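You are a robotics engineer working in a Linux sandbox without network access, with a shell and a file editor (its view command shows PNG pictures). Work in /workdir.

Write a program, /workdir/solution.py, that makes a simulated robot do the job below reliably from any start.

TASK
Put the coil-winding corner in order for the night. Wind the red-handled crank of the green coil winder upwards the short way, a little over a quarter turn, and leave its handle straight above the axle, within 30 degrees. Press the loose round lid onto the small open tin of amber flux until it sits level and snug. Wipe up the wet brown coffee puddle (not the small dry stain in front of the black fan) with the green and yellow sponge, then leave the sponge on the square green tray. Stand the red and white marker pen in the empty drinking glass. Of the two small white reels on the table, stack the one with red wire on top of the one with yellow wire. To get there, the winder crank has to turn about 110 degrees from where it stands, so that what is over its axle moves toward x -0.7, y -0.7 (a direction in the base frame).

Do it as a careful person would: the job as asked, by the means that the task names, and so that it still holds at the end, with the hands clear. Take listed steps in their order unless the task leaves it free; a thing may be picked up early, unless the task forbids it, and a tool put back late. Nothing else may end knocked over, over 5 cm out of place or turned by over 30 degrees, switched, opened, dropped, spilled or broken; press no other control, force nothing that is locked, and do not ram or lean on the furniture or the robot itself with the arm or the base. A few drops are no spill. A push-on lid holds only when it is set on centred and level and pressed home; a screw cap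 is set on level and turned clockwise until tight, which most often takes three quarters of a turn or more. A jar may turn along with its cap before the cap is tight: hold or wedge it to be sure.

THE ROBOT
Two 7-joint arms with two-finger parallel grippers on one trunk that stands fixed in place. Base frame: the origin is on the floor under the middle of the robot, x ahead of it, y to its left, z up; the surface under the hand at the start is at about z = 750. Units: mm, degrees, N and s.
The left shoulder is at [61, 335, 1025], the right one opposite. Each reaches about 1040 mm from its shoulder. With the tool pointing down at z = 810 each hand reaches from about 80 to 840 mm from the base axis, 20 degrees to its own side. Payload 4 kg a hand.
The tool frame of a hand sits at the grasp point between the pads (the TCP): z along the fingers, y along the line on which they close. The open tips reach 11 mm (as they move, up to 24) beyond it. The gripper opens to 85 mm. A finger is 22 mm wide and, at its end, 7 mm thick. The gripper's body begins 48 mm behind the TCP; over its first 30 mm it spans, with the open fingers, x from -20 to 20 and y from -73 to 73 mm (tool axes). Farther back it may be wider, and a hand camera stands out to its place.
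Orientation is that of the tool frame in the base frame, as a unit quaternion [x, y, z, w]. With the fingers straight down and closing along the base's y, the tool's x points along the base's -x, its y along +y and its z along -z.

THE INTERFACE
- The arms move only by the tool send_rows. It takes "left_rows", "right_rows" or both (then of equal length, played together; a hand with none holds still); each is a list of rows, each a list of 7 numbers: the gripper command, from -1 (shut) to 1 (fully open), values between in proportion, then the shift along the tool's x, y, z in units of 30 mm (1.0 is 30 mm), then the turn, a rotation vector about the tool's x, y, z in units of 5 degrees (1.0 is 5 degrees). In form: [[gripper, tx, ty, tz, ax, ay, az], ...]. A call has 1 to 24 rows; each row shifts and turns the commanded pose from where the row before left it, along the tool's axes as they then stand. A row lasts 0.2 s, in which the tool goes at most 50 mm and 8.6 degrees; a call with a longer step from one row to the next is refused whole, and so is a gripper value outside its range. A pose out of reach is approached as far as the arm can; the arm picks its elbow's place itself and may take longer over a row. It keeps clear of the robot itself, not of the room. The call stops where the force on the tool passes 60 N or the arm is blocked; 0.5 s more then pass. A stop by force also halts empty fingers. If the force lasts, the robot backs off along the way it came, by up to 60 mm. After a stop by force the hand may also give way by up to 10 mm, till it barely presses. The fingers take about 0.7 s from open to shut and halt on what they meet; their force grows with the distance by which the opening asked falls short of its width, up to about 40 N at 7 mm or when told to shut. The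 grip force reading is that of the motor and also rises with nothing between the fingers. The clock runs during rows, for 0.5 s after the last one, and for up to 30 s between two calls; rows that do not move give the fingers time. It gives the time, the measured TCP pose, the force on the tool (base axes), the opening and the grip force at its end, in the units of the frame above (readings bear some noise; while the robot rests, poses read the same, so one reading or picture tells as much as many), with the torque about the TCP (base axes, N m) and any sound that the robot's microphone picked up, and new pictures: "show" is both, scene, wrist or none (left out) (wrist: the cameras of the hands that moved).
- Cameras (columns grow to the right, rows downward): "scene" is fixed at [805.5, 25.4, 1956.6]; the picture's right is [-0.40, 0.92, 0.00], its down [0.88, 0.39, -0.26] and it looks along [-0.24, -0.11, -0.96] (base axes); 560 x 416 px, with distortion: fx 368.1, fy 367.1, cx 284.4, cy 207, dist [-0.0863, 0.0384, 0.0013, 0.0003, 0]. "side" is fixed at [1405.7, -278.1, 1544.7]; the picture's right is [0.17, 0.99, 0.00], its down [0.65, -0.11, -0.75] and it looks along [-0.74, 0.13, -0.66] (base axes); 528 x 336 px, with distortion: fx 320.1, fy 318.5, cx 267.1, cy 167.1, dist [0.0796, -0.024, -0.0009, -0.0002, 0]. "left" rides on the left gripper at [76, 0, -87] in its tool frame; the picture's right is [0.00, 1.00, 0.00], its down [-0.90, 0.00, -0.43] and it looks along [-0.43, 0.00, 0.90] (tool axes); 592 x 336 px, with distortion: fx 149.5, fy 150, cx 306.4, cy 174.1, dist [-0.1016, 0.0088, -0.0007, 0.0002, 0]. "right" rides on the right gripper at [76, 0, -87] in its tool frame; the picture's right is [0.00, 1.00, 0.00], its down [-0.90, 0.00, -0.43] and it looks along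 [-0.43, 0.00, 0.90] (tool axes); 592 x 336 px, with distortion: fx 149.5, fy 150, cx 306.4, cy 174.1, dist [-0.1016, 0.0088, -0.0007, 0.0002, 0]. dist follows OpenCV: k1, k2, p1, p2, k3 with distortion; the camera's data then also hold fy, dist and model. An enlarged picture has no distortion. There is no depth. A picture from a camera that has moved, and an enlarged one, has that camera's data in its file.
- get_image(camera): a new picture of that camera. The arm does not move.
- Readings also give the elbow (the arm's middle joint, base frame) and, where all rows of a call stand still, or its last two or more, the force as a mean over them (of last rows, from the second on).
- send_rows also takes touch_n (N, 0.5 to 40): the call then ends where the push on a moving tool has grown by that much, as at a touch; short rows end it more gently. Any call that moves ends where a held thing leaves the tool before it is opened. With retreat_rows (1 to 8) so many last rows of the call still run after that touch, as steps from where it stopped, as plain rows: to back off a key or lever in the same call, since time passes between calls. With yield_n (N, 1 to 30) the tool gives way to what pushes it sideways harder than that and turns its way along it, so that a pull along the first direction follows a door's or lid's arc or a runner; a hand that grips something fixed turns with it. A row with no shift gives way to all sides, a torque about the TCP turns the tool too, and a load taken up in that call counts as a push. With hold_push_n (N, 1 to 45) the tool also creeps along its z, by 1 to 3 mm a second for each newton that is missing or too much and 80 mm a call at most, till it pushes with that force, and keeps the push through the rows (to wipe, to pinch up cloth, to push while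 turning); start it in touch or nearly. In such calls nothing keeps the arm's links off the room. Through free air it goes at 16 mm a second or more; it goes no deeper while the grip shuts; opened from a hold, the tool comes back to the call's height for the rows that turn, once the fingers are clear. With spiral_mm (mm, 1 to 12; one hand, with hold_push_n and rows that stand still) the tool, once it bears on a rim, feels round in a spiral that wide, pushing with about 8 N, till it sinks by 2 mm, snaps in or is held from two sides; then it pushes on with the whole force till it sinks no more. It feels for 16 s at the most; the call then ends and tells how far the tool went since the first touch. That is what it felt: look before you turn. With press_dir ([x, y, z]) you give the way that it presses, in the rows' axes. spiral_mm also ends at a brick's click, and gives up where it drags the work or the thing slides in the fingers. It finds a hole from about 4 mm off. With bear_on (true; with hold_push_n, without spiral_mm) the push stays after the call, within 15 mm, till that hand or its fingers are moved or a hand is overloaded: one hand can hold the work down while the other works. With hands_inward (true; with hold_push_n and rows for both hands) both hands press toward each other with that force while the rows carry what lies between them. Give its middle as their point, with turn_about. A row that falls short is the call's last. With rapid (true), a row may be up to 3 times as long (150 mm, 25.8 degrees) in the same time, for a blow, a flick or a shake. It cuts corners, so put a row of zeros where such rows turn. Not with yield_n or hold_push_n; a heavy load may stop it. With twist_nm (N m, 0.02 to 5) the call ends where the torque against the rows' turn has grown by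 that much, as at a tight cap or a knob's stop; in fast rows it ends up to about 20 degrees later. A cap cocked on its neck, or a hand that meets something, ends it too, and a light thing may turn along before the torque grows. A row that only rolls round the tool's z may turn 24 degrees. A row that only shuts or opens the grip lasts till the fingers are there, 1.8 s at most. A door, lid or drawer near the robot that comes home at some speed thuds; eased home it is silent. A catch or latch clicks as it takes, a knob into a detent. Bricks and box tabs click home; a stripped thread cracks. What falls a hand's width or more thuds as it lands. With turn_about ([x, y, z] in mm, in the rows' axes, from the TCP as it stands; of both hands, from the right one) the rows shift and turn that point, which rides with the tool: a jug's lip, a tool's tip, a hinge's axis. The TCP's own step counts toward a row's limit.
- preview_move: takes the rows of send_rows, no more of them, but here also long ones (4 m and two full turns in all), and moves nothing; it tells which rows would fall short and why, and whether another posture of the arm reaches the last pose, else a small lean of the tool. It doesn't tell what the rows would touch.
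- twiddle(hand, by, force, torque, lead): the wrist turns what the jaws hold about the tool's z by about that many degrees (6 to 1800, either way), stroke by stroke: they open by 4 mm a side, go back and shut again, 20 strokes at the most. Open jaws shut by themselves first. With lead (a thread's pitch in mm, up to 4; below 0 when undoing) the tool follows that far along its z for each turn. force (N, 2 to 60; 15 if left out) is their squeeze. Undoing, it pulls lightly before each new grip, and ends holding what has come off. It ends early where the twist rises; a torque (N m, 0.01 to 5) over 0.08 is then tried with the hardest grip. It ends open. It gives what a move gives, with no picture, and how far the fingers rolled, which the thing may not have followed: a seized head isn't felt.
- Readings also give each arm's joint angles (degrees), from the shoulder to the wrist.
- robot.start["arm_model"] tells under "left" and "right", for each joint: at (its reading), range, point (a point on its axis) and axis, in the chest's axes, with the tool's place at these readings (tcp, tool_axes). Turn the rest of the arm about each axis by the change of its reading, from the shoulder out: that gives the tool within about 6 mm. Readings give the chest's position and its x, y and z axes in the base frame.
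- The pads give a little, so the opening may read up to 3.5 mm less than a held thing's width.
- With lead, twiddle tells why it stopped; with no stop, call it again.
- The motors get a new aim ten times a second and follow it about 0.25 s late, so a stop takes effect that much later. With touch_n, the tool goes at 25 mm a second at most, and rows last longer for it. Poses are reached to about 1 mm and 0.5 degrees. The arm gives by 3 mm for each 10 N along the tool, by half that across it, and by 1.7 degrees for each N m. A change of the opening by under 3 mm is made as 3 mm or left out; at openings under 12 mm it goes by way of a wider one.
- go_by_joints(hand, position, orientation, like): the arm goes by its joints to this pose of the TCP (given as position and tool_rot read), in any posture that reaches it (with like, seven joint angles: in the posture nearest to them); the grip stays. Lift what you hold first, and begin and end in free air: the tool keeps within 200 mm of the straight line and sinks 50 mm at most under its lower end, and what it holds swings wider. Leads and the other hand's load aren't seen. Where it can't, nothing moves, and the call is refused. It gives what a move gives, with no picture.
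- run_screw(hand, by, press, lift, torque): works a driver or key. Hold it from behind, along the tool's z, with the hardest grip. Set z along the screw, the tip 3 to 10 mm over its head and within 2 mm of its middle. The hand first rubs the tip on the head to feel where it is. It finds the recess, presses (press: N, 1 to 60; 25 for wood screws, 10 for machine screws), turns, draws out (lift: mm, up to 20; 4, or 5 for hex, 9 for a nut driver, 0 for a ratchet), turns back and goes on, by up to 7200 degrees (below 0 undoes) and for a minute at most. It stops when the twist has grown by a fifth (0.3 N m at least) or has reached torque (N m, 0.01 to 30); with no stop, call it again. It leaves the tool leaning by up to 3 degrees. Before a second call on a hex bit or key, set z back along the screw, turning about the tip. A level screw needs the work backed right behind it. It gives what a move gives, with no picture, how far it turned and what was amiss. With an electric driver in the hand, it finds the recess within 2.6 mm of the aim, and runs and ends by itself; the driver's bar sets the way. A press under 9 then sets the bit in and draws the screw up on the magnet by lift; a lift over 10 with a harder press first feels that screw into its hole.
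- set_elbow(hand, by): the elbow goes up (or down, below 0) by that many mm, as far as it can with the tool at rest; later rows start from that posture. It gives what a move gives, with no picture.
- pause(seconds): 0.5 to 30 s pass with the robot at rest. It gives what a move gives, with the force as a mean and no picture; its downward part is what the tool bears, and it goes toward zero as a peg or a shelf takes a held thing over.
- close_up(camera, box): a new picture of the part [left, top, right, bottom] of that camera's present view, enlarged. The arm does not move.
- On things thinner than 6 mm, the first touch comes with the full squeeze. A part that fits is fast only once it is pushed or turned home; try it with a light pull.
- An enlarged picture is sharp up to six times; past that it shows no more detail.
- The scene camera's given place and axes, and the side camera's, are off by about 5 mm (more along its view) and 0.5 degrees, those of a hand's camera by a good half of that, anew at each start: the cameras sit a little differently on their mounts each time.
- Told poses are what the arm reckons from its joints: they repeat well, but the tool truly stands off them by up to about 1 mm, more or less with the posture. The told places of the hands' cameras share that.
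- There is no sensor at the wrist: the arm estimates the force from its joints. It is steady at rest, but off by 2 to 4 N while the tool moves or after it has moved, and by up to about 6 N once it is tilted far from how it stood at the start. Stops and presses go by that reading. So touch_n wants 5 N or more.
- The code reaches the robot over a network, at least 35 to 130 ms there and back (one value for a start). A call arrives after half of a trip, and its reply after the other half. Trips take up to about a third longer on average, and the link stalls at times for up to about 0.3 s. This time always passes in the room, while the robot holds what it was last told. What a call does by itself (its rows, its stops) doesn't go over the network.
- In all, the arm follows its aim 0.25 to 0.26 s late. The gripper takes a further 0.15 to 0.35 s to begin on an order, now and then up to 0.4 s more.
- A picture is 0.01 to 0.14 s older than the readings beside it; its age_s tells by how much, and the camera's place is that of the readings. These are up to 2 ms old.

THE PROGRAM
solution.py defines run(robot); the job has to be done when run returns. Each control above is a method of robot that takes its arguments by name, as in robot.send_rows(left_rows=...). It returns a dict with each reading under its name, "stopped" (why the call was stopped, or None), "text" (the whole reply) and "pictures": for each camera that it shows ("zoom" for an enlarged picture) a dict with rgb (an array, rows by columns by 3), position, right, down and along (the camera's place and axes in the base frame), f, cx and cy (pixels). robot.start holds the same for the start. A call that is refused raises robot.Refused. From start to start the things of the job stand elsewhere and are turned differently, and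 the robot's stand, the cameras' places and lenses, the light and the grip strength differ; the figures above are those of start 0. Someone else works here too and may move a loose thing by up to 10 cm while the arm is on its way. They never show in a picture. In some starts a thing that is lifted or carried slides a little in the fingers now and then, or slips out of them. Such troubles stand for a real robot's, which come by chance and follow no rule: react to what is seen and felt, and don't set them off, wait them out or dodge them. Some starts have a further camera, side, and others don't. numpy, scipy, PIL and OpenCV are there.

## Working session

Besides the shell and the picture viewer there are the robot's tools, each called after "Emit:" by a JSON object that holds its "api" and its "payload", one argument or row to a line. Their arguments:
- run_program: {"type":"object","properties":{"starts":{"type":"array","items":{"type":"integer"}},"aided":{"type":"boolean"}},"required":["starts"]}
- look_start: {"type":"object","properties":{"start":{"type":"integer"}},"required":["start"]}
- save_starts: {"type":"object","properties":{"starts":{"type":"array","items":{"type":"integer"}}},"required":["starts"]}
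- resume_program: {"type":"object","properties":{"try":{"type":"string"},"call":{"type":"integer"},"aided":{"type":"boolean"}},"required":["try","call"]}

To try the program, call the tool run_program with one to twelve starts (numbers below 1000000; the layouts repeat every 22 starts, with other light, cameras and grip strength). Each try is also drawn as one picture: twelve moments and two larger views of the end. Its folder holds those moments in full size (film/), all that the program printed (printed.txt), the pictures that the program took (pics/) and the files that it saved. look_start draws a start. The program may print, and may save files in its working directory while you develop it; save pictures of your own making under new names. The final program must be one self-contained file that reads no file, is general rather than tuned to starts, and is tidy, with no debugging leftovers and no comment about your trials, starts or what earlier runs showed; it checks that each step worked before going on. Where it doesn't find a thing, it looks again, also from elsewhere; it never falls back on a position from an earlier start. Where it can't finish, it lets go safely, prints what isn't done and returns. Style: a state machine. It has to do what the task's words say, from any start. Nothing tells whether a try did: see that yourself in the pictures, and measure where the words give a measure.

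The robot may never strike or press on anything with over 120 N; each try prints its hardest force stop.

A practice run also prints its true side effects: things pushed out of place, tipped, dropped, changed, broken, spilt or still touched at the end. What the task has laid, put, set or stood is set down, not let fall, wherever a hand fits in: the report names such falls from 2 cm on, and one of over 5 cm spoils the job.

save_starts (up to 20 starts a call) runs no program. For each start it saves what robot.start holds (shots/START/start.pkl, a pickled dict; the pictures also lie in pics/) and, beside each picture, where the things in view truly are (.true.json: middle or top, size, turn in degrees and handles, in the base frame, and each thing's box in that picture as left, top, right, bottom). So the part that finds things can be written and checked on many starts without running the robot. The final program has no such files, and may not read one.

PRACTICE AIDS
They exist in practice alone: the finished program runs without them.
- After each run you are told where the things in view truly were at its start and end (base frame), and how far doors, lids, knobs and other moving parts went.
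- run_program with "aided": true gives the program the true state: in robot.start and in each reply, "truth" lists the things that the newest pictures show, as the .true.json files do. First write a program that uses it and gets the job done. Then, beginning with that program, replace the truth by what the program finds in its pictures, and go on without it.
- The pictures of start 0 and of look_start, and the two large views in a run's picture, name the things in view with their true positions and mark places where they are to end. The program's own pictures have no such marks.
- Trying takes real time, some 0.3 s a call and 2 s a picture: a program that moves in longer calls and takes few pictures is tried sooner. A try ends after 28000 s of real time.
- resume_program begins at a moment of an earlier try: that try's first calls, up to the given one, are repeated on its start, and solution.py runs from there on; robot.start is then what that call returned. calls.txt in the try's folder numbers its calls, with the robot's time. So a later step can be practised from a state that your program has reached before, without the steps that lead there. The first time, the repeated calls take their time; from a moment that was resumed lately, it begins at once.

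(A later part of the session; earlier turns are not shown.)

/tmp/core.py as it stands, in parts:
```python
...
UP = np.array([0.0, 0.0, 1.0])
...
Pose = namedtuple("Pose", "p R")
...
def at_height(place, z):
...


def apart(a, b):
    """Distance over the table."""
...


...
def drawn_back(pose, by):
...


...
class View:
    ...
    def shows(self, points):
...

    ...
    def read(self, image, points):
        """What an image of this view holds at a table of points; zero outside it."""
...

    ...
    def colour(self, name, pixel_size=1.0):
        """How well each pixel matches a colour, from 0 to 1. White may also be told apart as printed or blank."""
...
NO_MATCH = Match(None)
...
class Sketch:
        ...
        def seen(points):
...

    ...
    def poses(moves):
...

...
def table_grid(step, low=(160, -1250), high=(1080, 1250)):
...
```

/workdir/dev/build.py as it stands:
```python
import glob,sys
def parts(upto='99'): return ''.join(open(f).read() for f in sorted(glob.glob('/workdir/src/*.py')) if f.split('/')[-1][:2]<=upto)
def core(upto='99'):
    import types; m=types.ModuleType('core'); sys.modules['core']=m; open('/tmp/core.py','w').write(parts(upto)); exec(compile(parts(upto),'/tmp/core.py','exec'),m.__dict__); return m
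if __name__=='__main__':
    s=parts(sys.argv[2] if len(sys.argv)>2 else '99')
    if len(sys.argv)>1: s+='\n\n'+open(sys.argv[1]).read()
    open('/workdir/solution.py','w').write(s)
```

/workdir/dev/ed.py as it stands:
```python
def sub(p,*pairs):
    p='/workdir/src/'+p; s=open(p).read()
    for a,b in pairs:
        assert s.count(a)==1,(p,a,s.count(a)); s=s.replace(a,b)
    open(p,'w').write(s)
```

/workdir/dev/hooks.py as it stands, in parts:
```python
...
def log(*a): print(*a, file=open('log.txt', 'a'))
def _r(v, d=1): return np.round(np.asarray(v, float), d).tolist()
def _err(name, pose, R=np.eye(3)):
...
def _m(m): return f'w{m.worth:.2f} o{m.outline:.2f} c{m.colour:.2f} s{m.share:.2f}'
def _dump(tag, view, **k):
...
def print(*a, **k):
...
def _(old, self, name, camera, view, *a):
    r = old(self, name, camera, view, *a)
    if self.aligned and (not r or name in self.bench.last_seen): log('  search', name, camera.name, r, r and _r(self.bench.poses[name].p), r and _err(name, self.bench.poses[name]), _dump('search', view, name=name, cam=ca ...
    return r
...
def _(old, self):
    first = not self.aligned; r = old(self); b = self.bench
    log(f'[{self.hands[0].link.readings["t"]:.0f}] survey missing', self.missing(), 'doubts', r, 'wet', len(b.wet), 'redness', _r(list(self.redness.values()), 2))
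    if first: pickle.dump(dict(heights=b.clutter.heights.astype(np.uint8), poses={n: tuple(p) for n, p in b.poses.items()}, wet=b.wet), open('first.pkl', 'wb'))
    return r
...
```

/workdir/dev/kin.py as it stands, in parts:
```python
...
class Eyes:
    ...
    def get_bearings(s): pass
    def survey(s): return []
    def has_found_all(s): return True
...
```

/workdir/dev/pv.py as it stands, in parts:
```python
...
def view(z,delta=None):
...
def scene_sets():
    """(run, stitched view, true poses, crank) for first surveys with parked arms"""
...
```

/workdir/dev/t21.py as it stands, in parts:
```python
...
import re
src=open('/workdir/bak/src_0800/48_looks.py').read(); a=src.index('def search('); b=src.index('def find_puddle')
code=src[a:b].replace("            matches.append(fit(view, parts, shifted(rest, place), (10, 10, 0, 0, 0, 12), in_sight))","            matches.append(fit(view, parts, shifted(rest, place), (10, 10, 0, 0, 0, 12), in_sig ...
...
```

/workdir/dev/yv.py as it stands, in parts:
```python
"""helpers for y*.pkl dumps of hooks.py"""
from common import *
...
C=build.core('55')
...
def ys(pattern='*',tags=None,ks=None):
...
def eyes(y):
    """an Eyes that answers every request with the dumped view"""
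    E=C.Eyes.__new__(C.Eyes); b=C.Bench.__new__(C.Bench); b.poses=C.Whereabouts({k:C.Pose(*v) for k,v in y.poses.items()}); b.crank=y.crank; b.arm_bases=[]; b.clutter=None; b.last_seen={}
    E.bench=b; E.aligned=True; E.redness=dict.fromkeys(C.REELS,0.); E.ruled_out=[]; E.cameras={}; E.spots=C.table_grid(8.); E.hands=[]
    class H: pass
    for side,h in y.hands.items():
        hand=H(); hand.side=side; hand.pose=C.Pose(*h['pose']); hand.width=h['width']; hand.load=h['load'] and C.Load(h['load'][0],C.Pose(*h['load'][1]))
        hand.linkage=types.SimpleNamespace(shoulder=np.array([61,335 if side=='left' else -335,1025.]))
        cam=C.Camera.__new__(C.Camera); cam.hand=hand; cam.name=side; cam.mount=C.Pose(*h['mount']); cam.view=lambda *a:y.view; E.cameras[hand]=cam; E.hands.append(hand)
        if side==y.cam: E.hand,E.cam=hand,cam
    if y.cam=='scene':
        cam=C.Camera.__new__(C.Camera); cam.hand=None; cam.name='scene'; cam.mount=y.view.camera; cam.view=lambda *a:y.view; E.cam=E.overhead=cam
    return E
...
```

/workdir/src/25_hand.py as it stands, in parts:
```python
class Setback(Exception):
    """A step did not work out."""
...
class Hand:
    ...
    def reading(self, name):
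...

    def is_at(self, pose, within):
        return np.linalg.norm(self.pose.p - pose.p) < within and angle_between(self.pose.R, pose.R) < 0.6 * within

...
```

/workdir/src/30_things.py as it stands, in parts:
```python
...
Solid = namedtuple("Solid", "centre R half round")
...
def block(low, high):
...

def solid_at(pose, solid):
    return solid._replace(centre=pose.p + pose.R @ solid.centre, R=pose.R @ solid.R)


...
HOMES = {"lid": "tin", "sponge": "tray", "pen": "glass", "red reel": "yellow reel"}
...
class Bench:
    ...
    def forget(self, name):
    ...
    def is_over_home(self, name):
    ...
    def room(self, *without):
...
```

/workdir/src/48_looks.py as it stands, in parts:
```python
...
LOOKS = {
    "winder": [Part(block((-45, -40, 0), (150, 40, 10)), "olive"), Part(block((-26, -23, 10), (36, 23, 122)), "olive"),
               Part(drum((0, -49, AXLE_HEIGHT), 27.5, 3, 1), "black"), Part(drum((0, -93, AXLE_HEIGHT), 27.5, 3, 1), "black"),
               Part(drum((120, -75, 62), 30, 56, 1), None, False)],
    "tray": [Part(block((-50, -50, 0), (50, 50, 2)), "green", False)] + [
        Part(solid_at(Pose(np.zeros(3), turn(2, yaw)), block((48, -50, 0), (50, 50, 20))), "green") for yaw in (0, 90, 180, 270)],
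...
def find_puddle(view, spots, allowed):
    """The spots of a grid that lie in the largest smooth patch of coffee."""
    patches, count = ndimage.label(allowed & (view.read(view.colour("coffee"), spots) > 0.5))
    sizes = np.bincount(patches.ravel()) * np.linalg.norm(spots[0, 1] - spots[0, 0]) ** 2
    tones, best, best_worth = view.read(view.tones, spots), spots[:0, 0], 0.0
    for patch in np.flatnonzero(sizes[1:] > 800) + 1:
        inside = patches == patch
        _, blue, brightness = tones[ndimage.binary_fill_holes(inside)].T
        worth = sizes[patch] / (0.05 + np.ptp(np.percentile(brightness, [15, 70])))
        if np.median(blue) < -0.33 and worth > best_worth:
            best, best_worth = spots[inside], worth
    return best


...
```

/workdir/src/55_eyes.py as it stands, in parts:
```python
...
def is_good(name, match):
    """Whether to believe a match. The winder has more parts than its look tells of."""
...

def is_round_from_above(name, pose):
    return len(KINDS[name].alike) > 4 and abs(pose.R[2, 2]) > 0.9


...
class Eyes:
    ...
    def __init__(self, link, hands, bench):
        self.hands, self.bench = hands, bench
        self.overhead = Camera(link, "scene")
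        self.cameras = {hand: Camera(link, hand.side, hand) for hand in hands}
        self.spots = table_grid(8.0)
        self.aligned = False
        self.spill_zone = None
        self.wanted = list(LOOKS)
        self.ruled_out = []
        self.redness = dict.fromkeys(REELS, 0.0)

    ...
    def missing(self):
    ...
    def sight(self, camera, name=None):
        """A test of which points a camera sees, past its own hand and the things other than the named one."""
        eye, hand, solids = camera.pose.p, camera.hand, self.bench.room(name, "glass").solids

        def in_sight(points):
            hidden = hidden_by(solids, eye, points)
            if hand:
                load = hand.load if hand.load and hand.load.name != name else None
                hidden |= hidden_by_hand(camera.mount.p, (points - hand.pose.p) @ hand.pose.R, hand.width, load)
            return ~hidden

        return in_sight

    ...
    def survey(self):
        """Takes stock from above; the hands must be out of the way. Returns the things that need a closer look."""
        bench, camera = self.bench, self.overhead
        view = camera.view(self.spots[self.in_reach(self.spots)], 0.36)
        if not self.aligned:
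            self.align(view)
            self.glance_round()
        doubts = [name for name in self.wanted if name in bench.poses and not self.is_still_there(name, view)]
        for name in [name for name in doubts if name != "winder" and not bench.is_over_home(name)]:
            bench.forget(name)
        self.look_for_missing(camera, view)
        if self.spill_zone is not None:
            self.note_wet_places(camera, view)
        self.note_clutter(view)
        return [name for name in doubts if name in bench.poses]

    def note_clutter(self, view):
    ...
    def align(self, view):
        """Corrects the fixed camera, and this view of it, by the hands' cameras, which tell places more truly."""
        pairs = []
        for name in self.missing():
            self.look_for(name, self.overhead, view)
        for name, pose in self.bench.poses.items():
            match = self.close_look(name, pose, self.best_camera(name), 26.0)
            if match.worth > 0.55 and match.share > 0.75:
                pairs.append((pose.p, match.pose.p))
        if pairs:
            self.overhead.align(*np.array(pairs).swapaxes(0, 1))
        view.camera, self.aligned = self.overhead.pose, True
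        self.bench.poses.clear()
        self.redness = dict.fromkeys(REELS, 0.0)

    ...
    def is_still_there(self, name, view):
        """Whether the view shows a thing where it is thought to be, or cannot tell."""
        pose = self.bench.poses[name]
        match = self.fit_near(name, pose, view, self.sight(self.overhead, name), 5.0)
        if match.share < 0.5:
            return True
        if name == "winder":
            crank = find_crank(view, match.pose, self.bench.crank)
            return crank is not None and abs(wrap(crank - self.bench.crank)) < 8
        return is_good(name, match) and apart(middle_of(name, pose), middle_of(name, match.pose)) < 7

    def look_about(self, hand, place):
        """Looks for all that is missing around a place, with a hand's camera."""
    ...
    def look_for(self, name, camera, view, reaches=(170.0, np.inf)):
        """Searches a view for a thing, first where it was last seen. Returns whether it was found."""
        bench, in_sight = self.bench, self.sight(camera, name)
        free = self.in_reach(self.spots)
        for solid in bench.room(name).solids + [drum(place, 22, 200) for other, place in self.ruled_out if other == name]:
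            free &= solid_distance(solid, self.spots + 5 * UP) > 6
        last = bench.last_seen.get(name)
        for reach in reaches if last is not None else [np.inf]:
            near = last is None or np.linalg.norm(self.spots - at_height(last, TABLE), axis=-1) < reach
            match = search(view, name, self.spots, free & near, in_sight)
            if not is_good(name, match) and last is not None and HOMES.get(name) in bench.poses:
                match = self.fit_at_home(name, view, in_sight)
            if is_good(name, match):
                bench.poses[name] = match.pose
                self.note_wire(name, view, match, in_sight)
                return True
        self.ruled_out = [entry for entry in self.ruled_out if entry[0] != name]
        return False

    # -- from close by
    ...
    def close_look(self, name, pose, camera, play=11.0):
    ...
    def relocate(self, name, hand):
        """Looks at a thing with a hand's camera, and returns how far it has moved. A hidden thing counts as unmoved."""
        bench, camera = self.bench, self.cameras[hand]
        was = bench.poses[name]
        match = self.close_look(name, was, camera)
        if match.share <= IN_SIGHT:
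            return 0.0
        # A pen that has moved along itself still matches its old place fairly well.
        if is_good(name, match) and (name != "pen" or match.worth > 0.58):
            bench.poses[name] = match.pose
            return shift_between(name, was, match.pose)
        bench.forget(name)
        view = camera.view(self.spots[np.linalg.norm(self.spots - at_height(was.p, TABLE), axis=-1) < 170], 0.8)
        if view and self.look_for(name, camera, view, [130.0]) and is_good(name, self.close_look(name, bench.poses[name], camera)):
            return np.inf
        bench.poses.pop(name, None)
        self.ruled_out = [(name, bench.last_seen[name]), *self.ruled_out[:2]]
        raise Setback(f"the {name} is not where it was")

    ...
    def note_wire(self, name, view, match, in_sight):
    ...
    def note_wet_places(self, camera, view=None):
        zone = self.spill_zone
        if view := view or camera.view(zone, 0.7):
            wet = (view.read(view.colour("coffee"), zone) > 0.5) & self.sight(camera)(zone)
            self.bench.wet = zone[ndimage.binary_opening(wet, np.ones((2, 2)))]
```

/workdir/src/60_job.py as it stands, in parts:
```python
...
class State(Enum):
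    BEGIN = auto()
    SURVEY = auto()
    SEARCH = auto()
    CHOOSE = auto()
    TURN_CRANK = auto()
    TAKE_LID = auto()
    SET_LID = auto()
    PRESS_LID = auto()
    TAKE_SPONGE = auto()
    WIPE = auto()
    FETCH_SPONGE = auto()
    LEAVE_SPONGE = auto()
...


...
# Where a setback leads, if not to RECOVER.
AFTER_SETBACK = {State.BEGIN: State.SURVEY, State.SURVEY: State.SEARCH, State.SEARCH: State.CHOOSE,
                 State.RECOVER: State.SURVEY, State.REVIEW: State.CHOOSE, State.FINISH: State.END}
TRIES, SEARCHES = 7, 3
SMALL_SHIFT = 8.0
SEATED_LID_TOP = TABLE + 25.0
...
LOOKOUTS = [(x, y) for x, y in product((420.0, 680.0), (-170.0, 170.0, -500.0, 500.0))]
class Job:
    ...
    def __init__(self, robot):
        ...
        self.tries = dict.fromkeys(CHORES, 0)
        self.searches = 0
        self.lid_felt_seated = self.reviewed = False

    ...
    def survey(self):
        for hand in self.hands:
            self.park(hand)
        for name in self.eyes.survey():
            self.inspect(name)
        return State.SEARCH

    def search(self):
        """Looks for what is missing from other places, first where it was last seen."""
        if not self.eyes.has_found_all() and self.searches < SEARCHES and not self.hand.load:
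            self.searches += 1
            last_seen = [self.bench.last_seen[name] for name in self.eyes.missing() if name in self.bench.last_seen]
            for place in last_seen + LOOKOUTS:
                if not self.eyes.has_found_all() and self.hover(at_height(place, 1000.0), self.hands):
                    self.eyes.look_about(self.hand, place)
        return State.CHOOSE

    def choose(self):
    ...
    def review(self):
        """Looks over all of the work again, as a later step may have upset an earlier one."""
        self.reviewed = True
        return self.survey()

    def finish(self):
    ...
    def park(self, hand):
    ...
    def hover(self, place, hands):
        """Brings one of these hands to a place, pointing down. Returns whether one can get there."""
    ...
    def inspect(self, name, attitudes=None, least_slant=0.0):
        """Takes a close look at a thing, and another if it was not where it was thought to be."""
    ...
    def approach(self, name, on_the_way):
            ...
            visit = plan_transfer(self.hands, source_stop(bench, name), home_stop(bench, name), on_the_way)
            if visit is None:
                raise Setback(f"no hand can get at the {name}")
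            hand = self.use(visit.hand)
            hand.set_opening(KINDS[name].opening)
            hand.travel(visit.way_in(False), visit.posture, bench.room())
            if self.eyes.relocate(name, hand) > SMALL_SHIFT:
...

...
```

View /workdir/view/z.png

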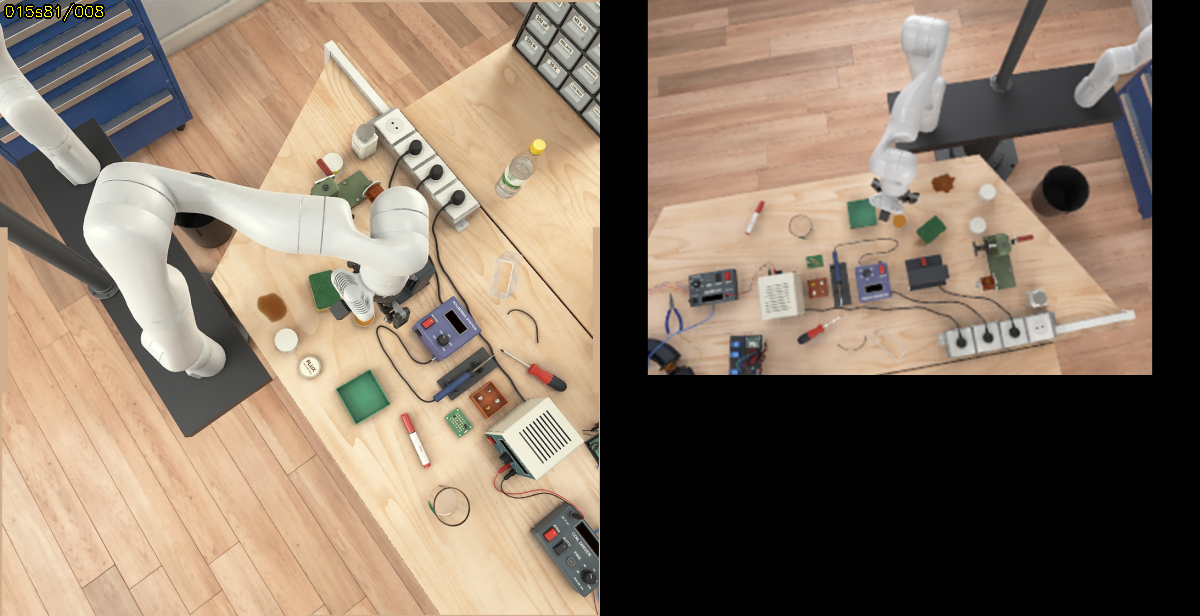

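```bash
cd /workdir/dev; cat > t22.py <<'E'
from pv import *
from scipy import ndimage
import yv
spots=C.table_grid(3.0); reach=np.any([np.linalg.norm(spots-[61,s*335,1025],axis=-1)<1000 for s in(1,-1)],0)
def cands(view,w,tag):
    patches,count=ndimage.label(reach&(view.read(view.colour('coffee'),spots)>.5)); sizes=np.bincount(patches.ravel())*9; tones=view.read(view.tones,spots)
    for p in np.flatnonzero(sizes[1:]>800)+1:
        ins=patches==p; full=ndimage.binary_fill_holes(ins); red,blue,br=tones[full].T; loc=((spots[ins].mean(0)-w.p)@w.R)[:2].round()
        true=np.linalg.norm(loc-[-260,-156])<50
        R.append((true,tag,loc.tolist(),int(sizes[p]),round(float(np.median(red)),2),round(float(np.median(blue)),2),round(float(np.median(br)),2),round(float(np.ptp(np.percentile(br,[15,70]))),2),round(ins.sum()/full.sum(),2),round(float(np.ptp(np.percentile(blue,[15,85]))),2)))
R=[]
for run,v,L,crank in scene_sets(): cands(v,L['winder'],run[9:])
for y in yv.ys('01[45]*',tags=['search']):
    if y.cam!='scene': cands(y.view,C.Pose(*y.poses['winder']),y.id)
T=np.array([r[3:] for r in R if r[0]]); print('true',len(T),'\n',T.min(0),'\n',np.median(T,0),'\n',T.max(0))
F=[r for r in R if not r[0] and r[5]<-0.3]; print(len(F),'of',len(R)-len(T))
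for r in sorted(F,key=lambda r:r[7])[:22]: print(r[1:])
E
python3 t22.py
```

```text
true 40 
 [ 8.01e+02  2.80e-01 -6.70e-01 -1.02e+00  6.00e-02  6.90e-01  5.00e-02] 
 [ 4.221e+03  3.700e-01 -5.000e-01 -8.500e-01  1.100e-01  1.000e+00
  7.500e-02] 
 [ 4.608e+03  4.200e-01 -2.700e-01 -5.800e-01  3.400e-01  1.000e+00
  5.400e-01]
40 of 42
('14', [-172.0, -288.0], 1557, 0.24, -0.65, -0.48, 0.06, np.float64(0.94), 0.05)
('15', [-97.0, -298.0], 1404, 0.23, -0.52, -0.48, 0.06, np.float64(0.83), 0.09)
('8', [-338.0, -249.0], 846, 0.24, -0.68, -0.48, 0.1, np.float64(1.0), 0.06)
('014s12/010', [-183.0, -292.0], 1881, 0.28, -0.72, -0.66, 0.11, np.float64(0.86), 0.1)
('014s51/031', [201.0, -60.0], 1278, 0.43, -0.4, -1.02, 0.11, np.float64(1.0), 0.14)
('015s81/009', [177.0, -72.0], 2592, 0.48, -0.42, -1.09, 0.17, np.float64(1.0), 0.12)
('014s51/031', [193.0, -91.0], 1602, 0.42, -0.36, -1.01, 0.18, np.float64(1.0), 0.13)
('014s1/036', [120.0, -161.0], 918, 0.41, -0.38, -0.8, 0.2, np.float64(0.99), 0.22)
('014s51/035', [132.0, -18.0], 2439, 0.36, -0.37, -0.58, 0.21, np.float64(0.92), 0.13)
('18', [135.0, -62.0], 1926, 0.45, -0.42, -1.08, 0.22, np.float64(1.0), 0.15)
('51', [112.0, -36.0], 1989, 0.45, -0.41, -1.07, 0.23, np.float64(0.99), 0.15)
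('34', [137.0, -65.0], 1665, 0.45, -0.42, -1.07, 0.24, np.float64(0.96), 0.21)
('64', [49.0, -676.0], 882, 0.49, -0.34, -0.98, 0.24, np.float64(1.0), 0.16)
('51', [112.0, -36.0], 1917, 0.46, -0.41, -1.1, 0.24, np.float64(0.98), 0.14)
('15', [114.0, -42.0], 1980, 0.46, -0.42, -1.06, 0.26, np.float64(0.96), 0.13)
('50', [153.0, -54.0], 1890, 0.45, -0.42, -1.05, 0.26, np.float64(0.99), 0.23)
('014s1/034', [184.0, -50.0], 2250, 0.47, -0.43, -1.1, 0.26, np.float64(0.89), 0.2)
('57', [130.0, -44.0], 1791, 0.44, -0.4, -1.01, 0.28, np.float64(0.97), 0.18)
('27', [109.0, -33.0], 2070, 0.46, -0.43, -1.06, 0.28, np.float64(0.98), 0.19)
('2', [129.0, -31.0], 1863, 0.44, -0.43, -1.0, 0.29, np.float64(0.98), 0.25)
('48', [117.0, -71.0], 1899, 0.48, -0.45, -1.08, 0.29, np.float64(0.95), 0.19)
('55', [116.0, -50.0], 2061, 0.46, -0.41, -1.03, 0.29, np.float64(0.98), 0.14)
```

```bash
cd /workdir/dev; python3 - <<'E'
from ed import sub
sub('30_things.py',
('''def solid_at(pose, solid):''','''def rod(start, end, radius):
    """A drum from one point to another, and a little beyond both."""
    R = Rotation.align_vectors([end - start], [UP])[0].as_matrix()
    return Solid((start + end) / 2, R, np.array([radius, radius, (np.linalg.norm(end - start) + radius) / 2]), True)


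def solid_at(pose, solid):'''))
sub('25_hand.py',
('''    def is_at(self, pose, within):''','''    def solids(self):
        """The rough shape of arm and hand as they stand."""
        pose, elbow = self.pose, self.reading("elbow")
        wrist = drawn_back(pose, self.linkage.hand).p
        return [rod(self.linkage.shoulder, elbow, 70), rod(elbow, wrist, 65), rod(wrist, drawn_back(pose, 90).p, 52),
                solid_at(pose, block((-25, -72, -110), (25, 72, 15))), solid_at(pose, block((0, -45, -180), (100, 45, -80)))]

    def is_at(self, pose, within):'''))
sub('48_looks.py',
('''    """The spots of a grid that lie in the largest smooth patch of coffee."""''','''    """The spots of a grid that lie in the largest smooth patch of coffee, if it is large enough for a puddle."""'''),
('sizes[1:] > 800','sizes[1:] > 2400'))
sub('55_eyes.py',
('''def is_round_from_above''','''def is_sure(name, match):
    """Whether a match from afar is too good to be one with something else."""
    return match.share > 0.6 and match.worth > {"winder": 0.45, "pen": 0.68}.get(name, 0.58)


def is_round_from_above'''),
('''        self.wanted = list(LOOKS)
''','''        self.wanted = list(LOOKS)
        self.doubtful = []
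'''),
('''        """A test of which points a camera sees, past its own hand and the things other than the named one."""
        eye, hand, solids = camera.pose.p, camera.hand, self.bench.room(name, "glass").solids
''','''        """A test of which points a camera sees, past the arms and the things other than the named one."""
        eye, hand, solids = camera.pose.p, camera.hand, self.bench.room(name, "glass").solids
        solids += [solid for other in self.hands if other is not hand for solid in other.solids()]
'''),
('''        """Takes stock from above; the hands must be out of the way. Returns the things that need a closer look."""''',
'''        """Takes stock from above, and notes which things need a closer look."""'''),
('''        doubts = [name for name in self.wanted if name in bench.poses and not self.is_still_there(name, view)]
        for name in [name for name in doubts if name != "winder" and not bench.is_over_home(name)]:
            bench.forget(name)
''','''        self.doubtful = [name for name in self.wanted if name in bench.poses and not self.is_still_there(name, view)]
        for name in [name for name in self.doubtful if name != "winder" and not bench.is_over_home(name)]:
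            bench.forget(name)
            self.doubtful.remove(name)
'''),
('''        self.note_clutter(view)
        return [name for name in doubts if name in bench.poses]
''','''        self.note_clutter(view)
'''),
('''        """Whether the view shows a thing where it is thought to be, or cannot tell."""''','''        """Whether the view shows a thing where it is thought to be. A hidden thing counts as unmoved, but for the crank."""'''),
('''        if match.share < 0.5:
            return True
''','''        if match.share < 0.5:
            return name != "winder"
'''),
('''        for name in self.missing():
            self.look_for(name, camera, view)
        if self.spill_zone is None:''','''        for name in self.missing():
            match = self.look_for(name, camera, view)
            if name in self.bench.poses and not is_sure(name, match):
                self.doubtful.append(name)
        if self.spill_zone is None:'''),
('''        """Searches a view for a thing, first where it was last seen. Returns whether it was found."""''','''        """Searches a view for a thing, first where it was last seen."""'''),
('''                self.note_wire(name, view, match, in_sight)
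                return True
        self.ruled_out = [entry for entry in self.ruled_out if entry[0] != name]
        return False
''','''                self.note_wire(name, view, match, in_sight)
                return match
        return NO_MATCH
'''),
('''        if view and self.look_for(name, camera, view, [130.0]) and is_good(name, self.close_look(name, bench.poses[name], camera)):
            return np.inf
''','''        if view and (pose := self.look_for(name, camera, view, [130.0]).pose) and is_good(name, self.close_look(name, pose, camera)):
            return np.inf
'''),
('''        self.ruled_out = [(name, bench.last_seen[name]), *self.ruled_out[:2]]
''','''        self.ruled_out.append((name, bench.last_seen[name]))
'''),
('''        zone = self.spill_zone
        if view := view or camera.view(zone, 0.7):
            wet = (view.read(view.colour("coffee"), zone) > 0.5) & self.sight(camera)(zone)
            self.bench.wet = zone[ndimage.binary_opening(wet, np.ones((2, 2)))]
''','''        """Looks where the table is still wet. What is hidden stays as it was."""
        zone = self.spill_zone
        if view := view or camera.view(zone, 0.7):
            was_wet = spatial.KDTree(self.bench.wet).query(zone, distance_upper_bound=2.0)[0] < 2.0
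            wet = np.where(view.shows(zone) & self.sight(camera)(zone), view.read(view.colour("coffee"), zone) > 0.5, was_wet)
            self.bench.wet = zone[ndimage.binary_opening(wet, np.ones((2, 2)))]
'''))
sub('60_job.py',
('''    SURVEY = auto()
''','''    SURVEY = auto()
    CONFIRM = auto()
'''),
('''AFTER_SETBACK = {State.BEGIN: State.SURVEY, State.SURVEY: State.SEARCH, State.SEARCH: State.CHOOSE,
                 State.RECOVER: State.SURVEY, State.REVIEW: State.CHOOSE, State.FINISH: State.END}
TRIES, SEARCHES = 7, 3
''','''AFTER_SETBACK = {State.BEGIN: State.SURVEY, State.SURVEY: State.CONFIRM, State.CONFIRM: State.CONFIRM,
                 State.SEARCH: State.SEARCH, State.RECOVER: State.SURVEY, State.FINISH: State.END}
TRIES, SEARCHES = 7, 30
'''),
('''        self.searches = 0
''','''        self.searches_left, self.searched = SEARCHES, []
'''),
('''        for hand in self.hands:
            self.park(hand)
        for name in self.eyes.survey():
            self.inspect(name)
        return State.SEARCH

    def search(self):
        """Looks for what is missing from other places, first where it was last seen."""
        if not self.eyes.has_found_all() and self.searches < SEARCHES and not self.hand.load:
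            self.searches += 1
            last_seen = [self.bench.last_seen[name] for name in self.eyes.missing() if name in self.bench.last_seen]
            for place in last_seen + LOOKOUTS:
                if not self.eyes.has_found_all() and self.hover(at_height(place, 1000.0), self.hands):
                    self.eyes.look_about(self.hand, place)
        return State.CHOOSE
''','''        self.searched = []
        for hand in self.hands:
            self.park(hand)
        self.eyes.survey()
        return State.CONFIRM

    def confirm(self):
        while self.eyes.doubtful:
            self.inspect(self.eyes.doubtful.pop())
        return State.SEARCH

    def search(self):
        """Looks for what is missing from one more place: where it was last seen, by the other things, or elsewhere."""
        bench, eyes = self.bench, self.eyes
        places = [bench.last_seen[name] for name in eyes.missing() if name in bench.last_seen]
        places += [pose.p for pose in bench.poses.values()] + LOOKOUTS
        places = [place for place in places if all(apart(place, other) > 150 for other in self.searched)]
        if eyes.has_found_all() or self.hand.load or not (places and self.searches_left):
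            return State.CHOOSE
        self.searched.append(places[0])
        self.searches_left -= 1
        if self.hover(at_height(places[0], 1020.0), self.hands):
            eyes.look_about(self.hand, places[0])
        return State.CONFIRM
'''),
('''        self.reviewed = True
        return self.survey()
''','''        self.reviewed = True
        return State.SURVEY
'''),
('''            if visit is None:
                raise Setback(f"no hand can get at the {name}")
''','''            if visit is None:
                for doubted in (name, HOMES[name]):
                    self.inspect(doubted)
                raise Setback(f"no hand can get at the {name}")
'''))
s=open('hooks.py').read()
s=s.replace("""    if self.aligned and (not r or name in self.bench.last_seen): log('  search', name, camera.name, r, r and _r(self.bench.poses[name].p), r and _err(name, self.bench.poses[name]), _dump('search', view, name=name, cam=camera.name))""",
"""    if self.aligned and (not is_sure(name, r) or name in self.bench.last_seen or camera.hand): log('  search', name, camera.name, r.pose and _m(r), r.pose and _r(r.pose.p, 0), _err(name, r.pose), _dump('search', view, name=name, cam=camera.name))""")
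s=s.replace("first = not self.aligned; r = old(self); b = self.bench","first = not self.aligned; old(self); r = self.doubtful; b = self.bench")
open('hooks.py','w').write(s)
s=open('kin.py').read(); s=s.replace("    def survey(s): return []","    doubtful=[]\n    def survey(s): pass\n    def missing(s): return []"); open('kin.py','w').write(s)
s=open('yv.py').read(); s=s.replace("hand.side=side;","hand.side=side; hand.solids=lambda:[];").replace("E.ruled_out=[];","E.ruled_out=[]; E.doubtful=[]; E.wanted=list(C.LOOKS);"); open('yv.py','w').write(s)
E
python3 -c "
from scipy import spatial; import numpy as np
print(spatial.KDTree(np.zeros((0,3))).query(np.zeros((2,2,3)),distance_upper_bound=2.0)[0])"; grep -n "ruled_out" ../src/*.py
```

```text
[[inf inf]
 [inf inf]]
../src/55_eyes.py:40:        self.ruled_out = []
../src/55_eyes.py:165:        for solid in bench.room(name).solids + [drum(place, 22, 200) for other, place in self.ruled_out if other == name]:
../src/55_eyes.py:240:        self.ruled_out.append((name, bench.last_seen[name]))
```

```bash
cd /workdir/dev; python3 - <<'E'
from ed import sub
sub('55_eyes.py',('distance_upper_bound=2.0)[0] < 2.0','distance_upper_bound=1.9)[0] < 1.9'))
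sub('60_job.py',
('''        if eyes.has_found_all() or self.hand.load or not (places and self.searches_left):
            return State.CHOOSE
''','''        if eyes.has_found_all() or self.hand.load:
            return State.CHOOSE
        if not (places and self.searches_left):
            eyes.ruled_out.clear()
            return State.CHOOSE
'''))
E
sed -i 's/    doubtful=\[\]/    doubtful=[]; ruled_out=[]/' kin.py; python3 kin.py 16 | cut -c1-200; python3 build.py hooks.py
```

```text
16 t201 cpu11 lid:r p-0 r0 c0 g40 | spo:r p-0 r0 c0 g52 | pen:r p-15 r0 c0 g33 | red:l p-70 r0 c17 g6 [57, 53, 194, 186]
```

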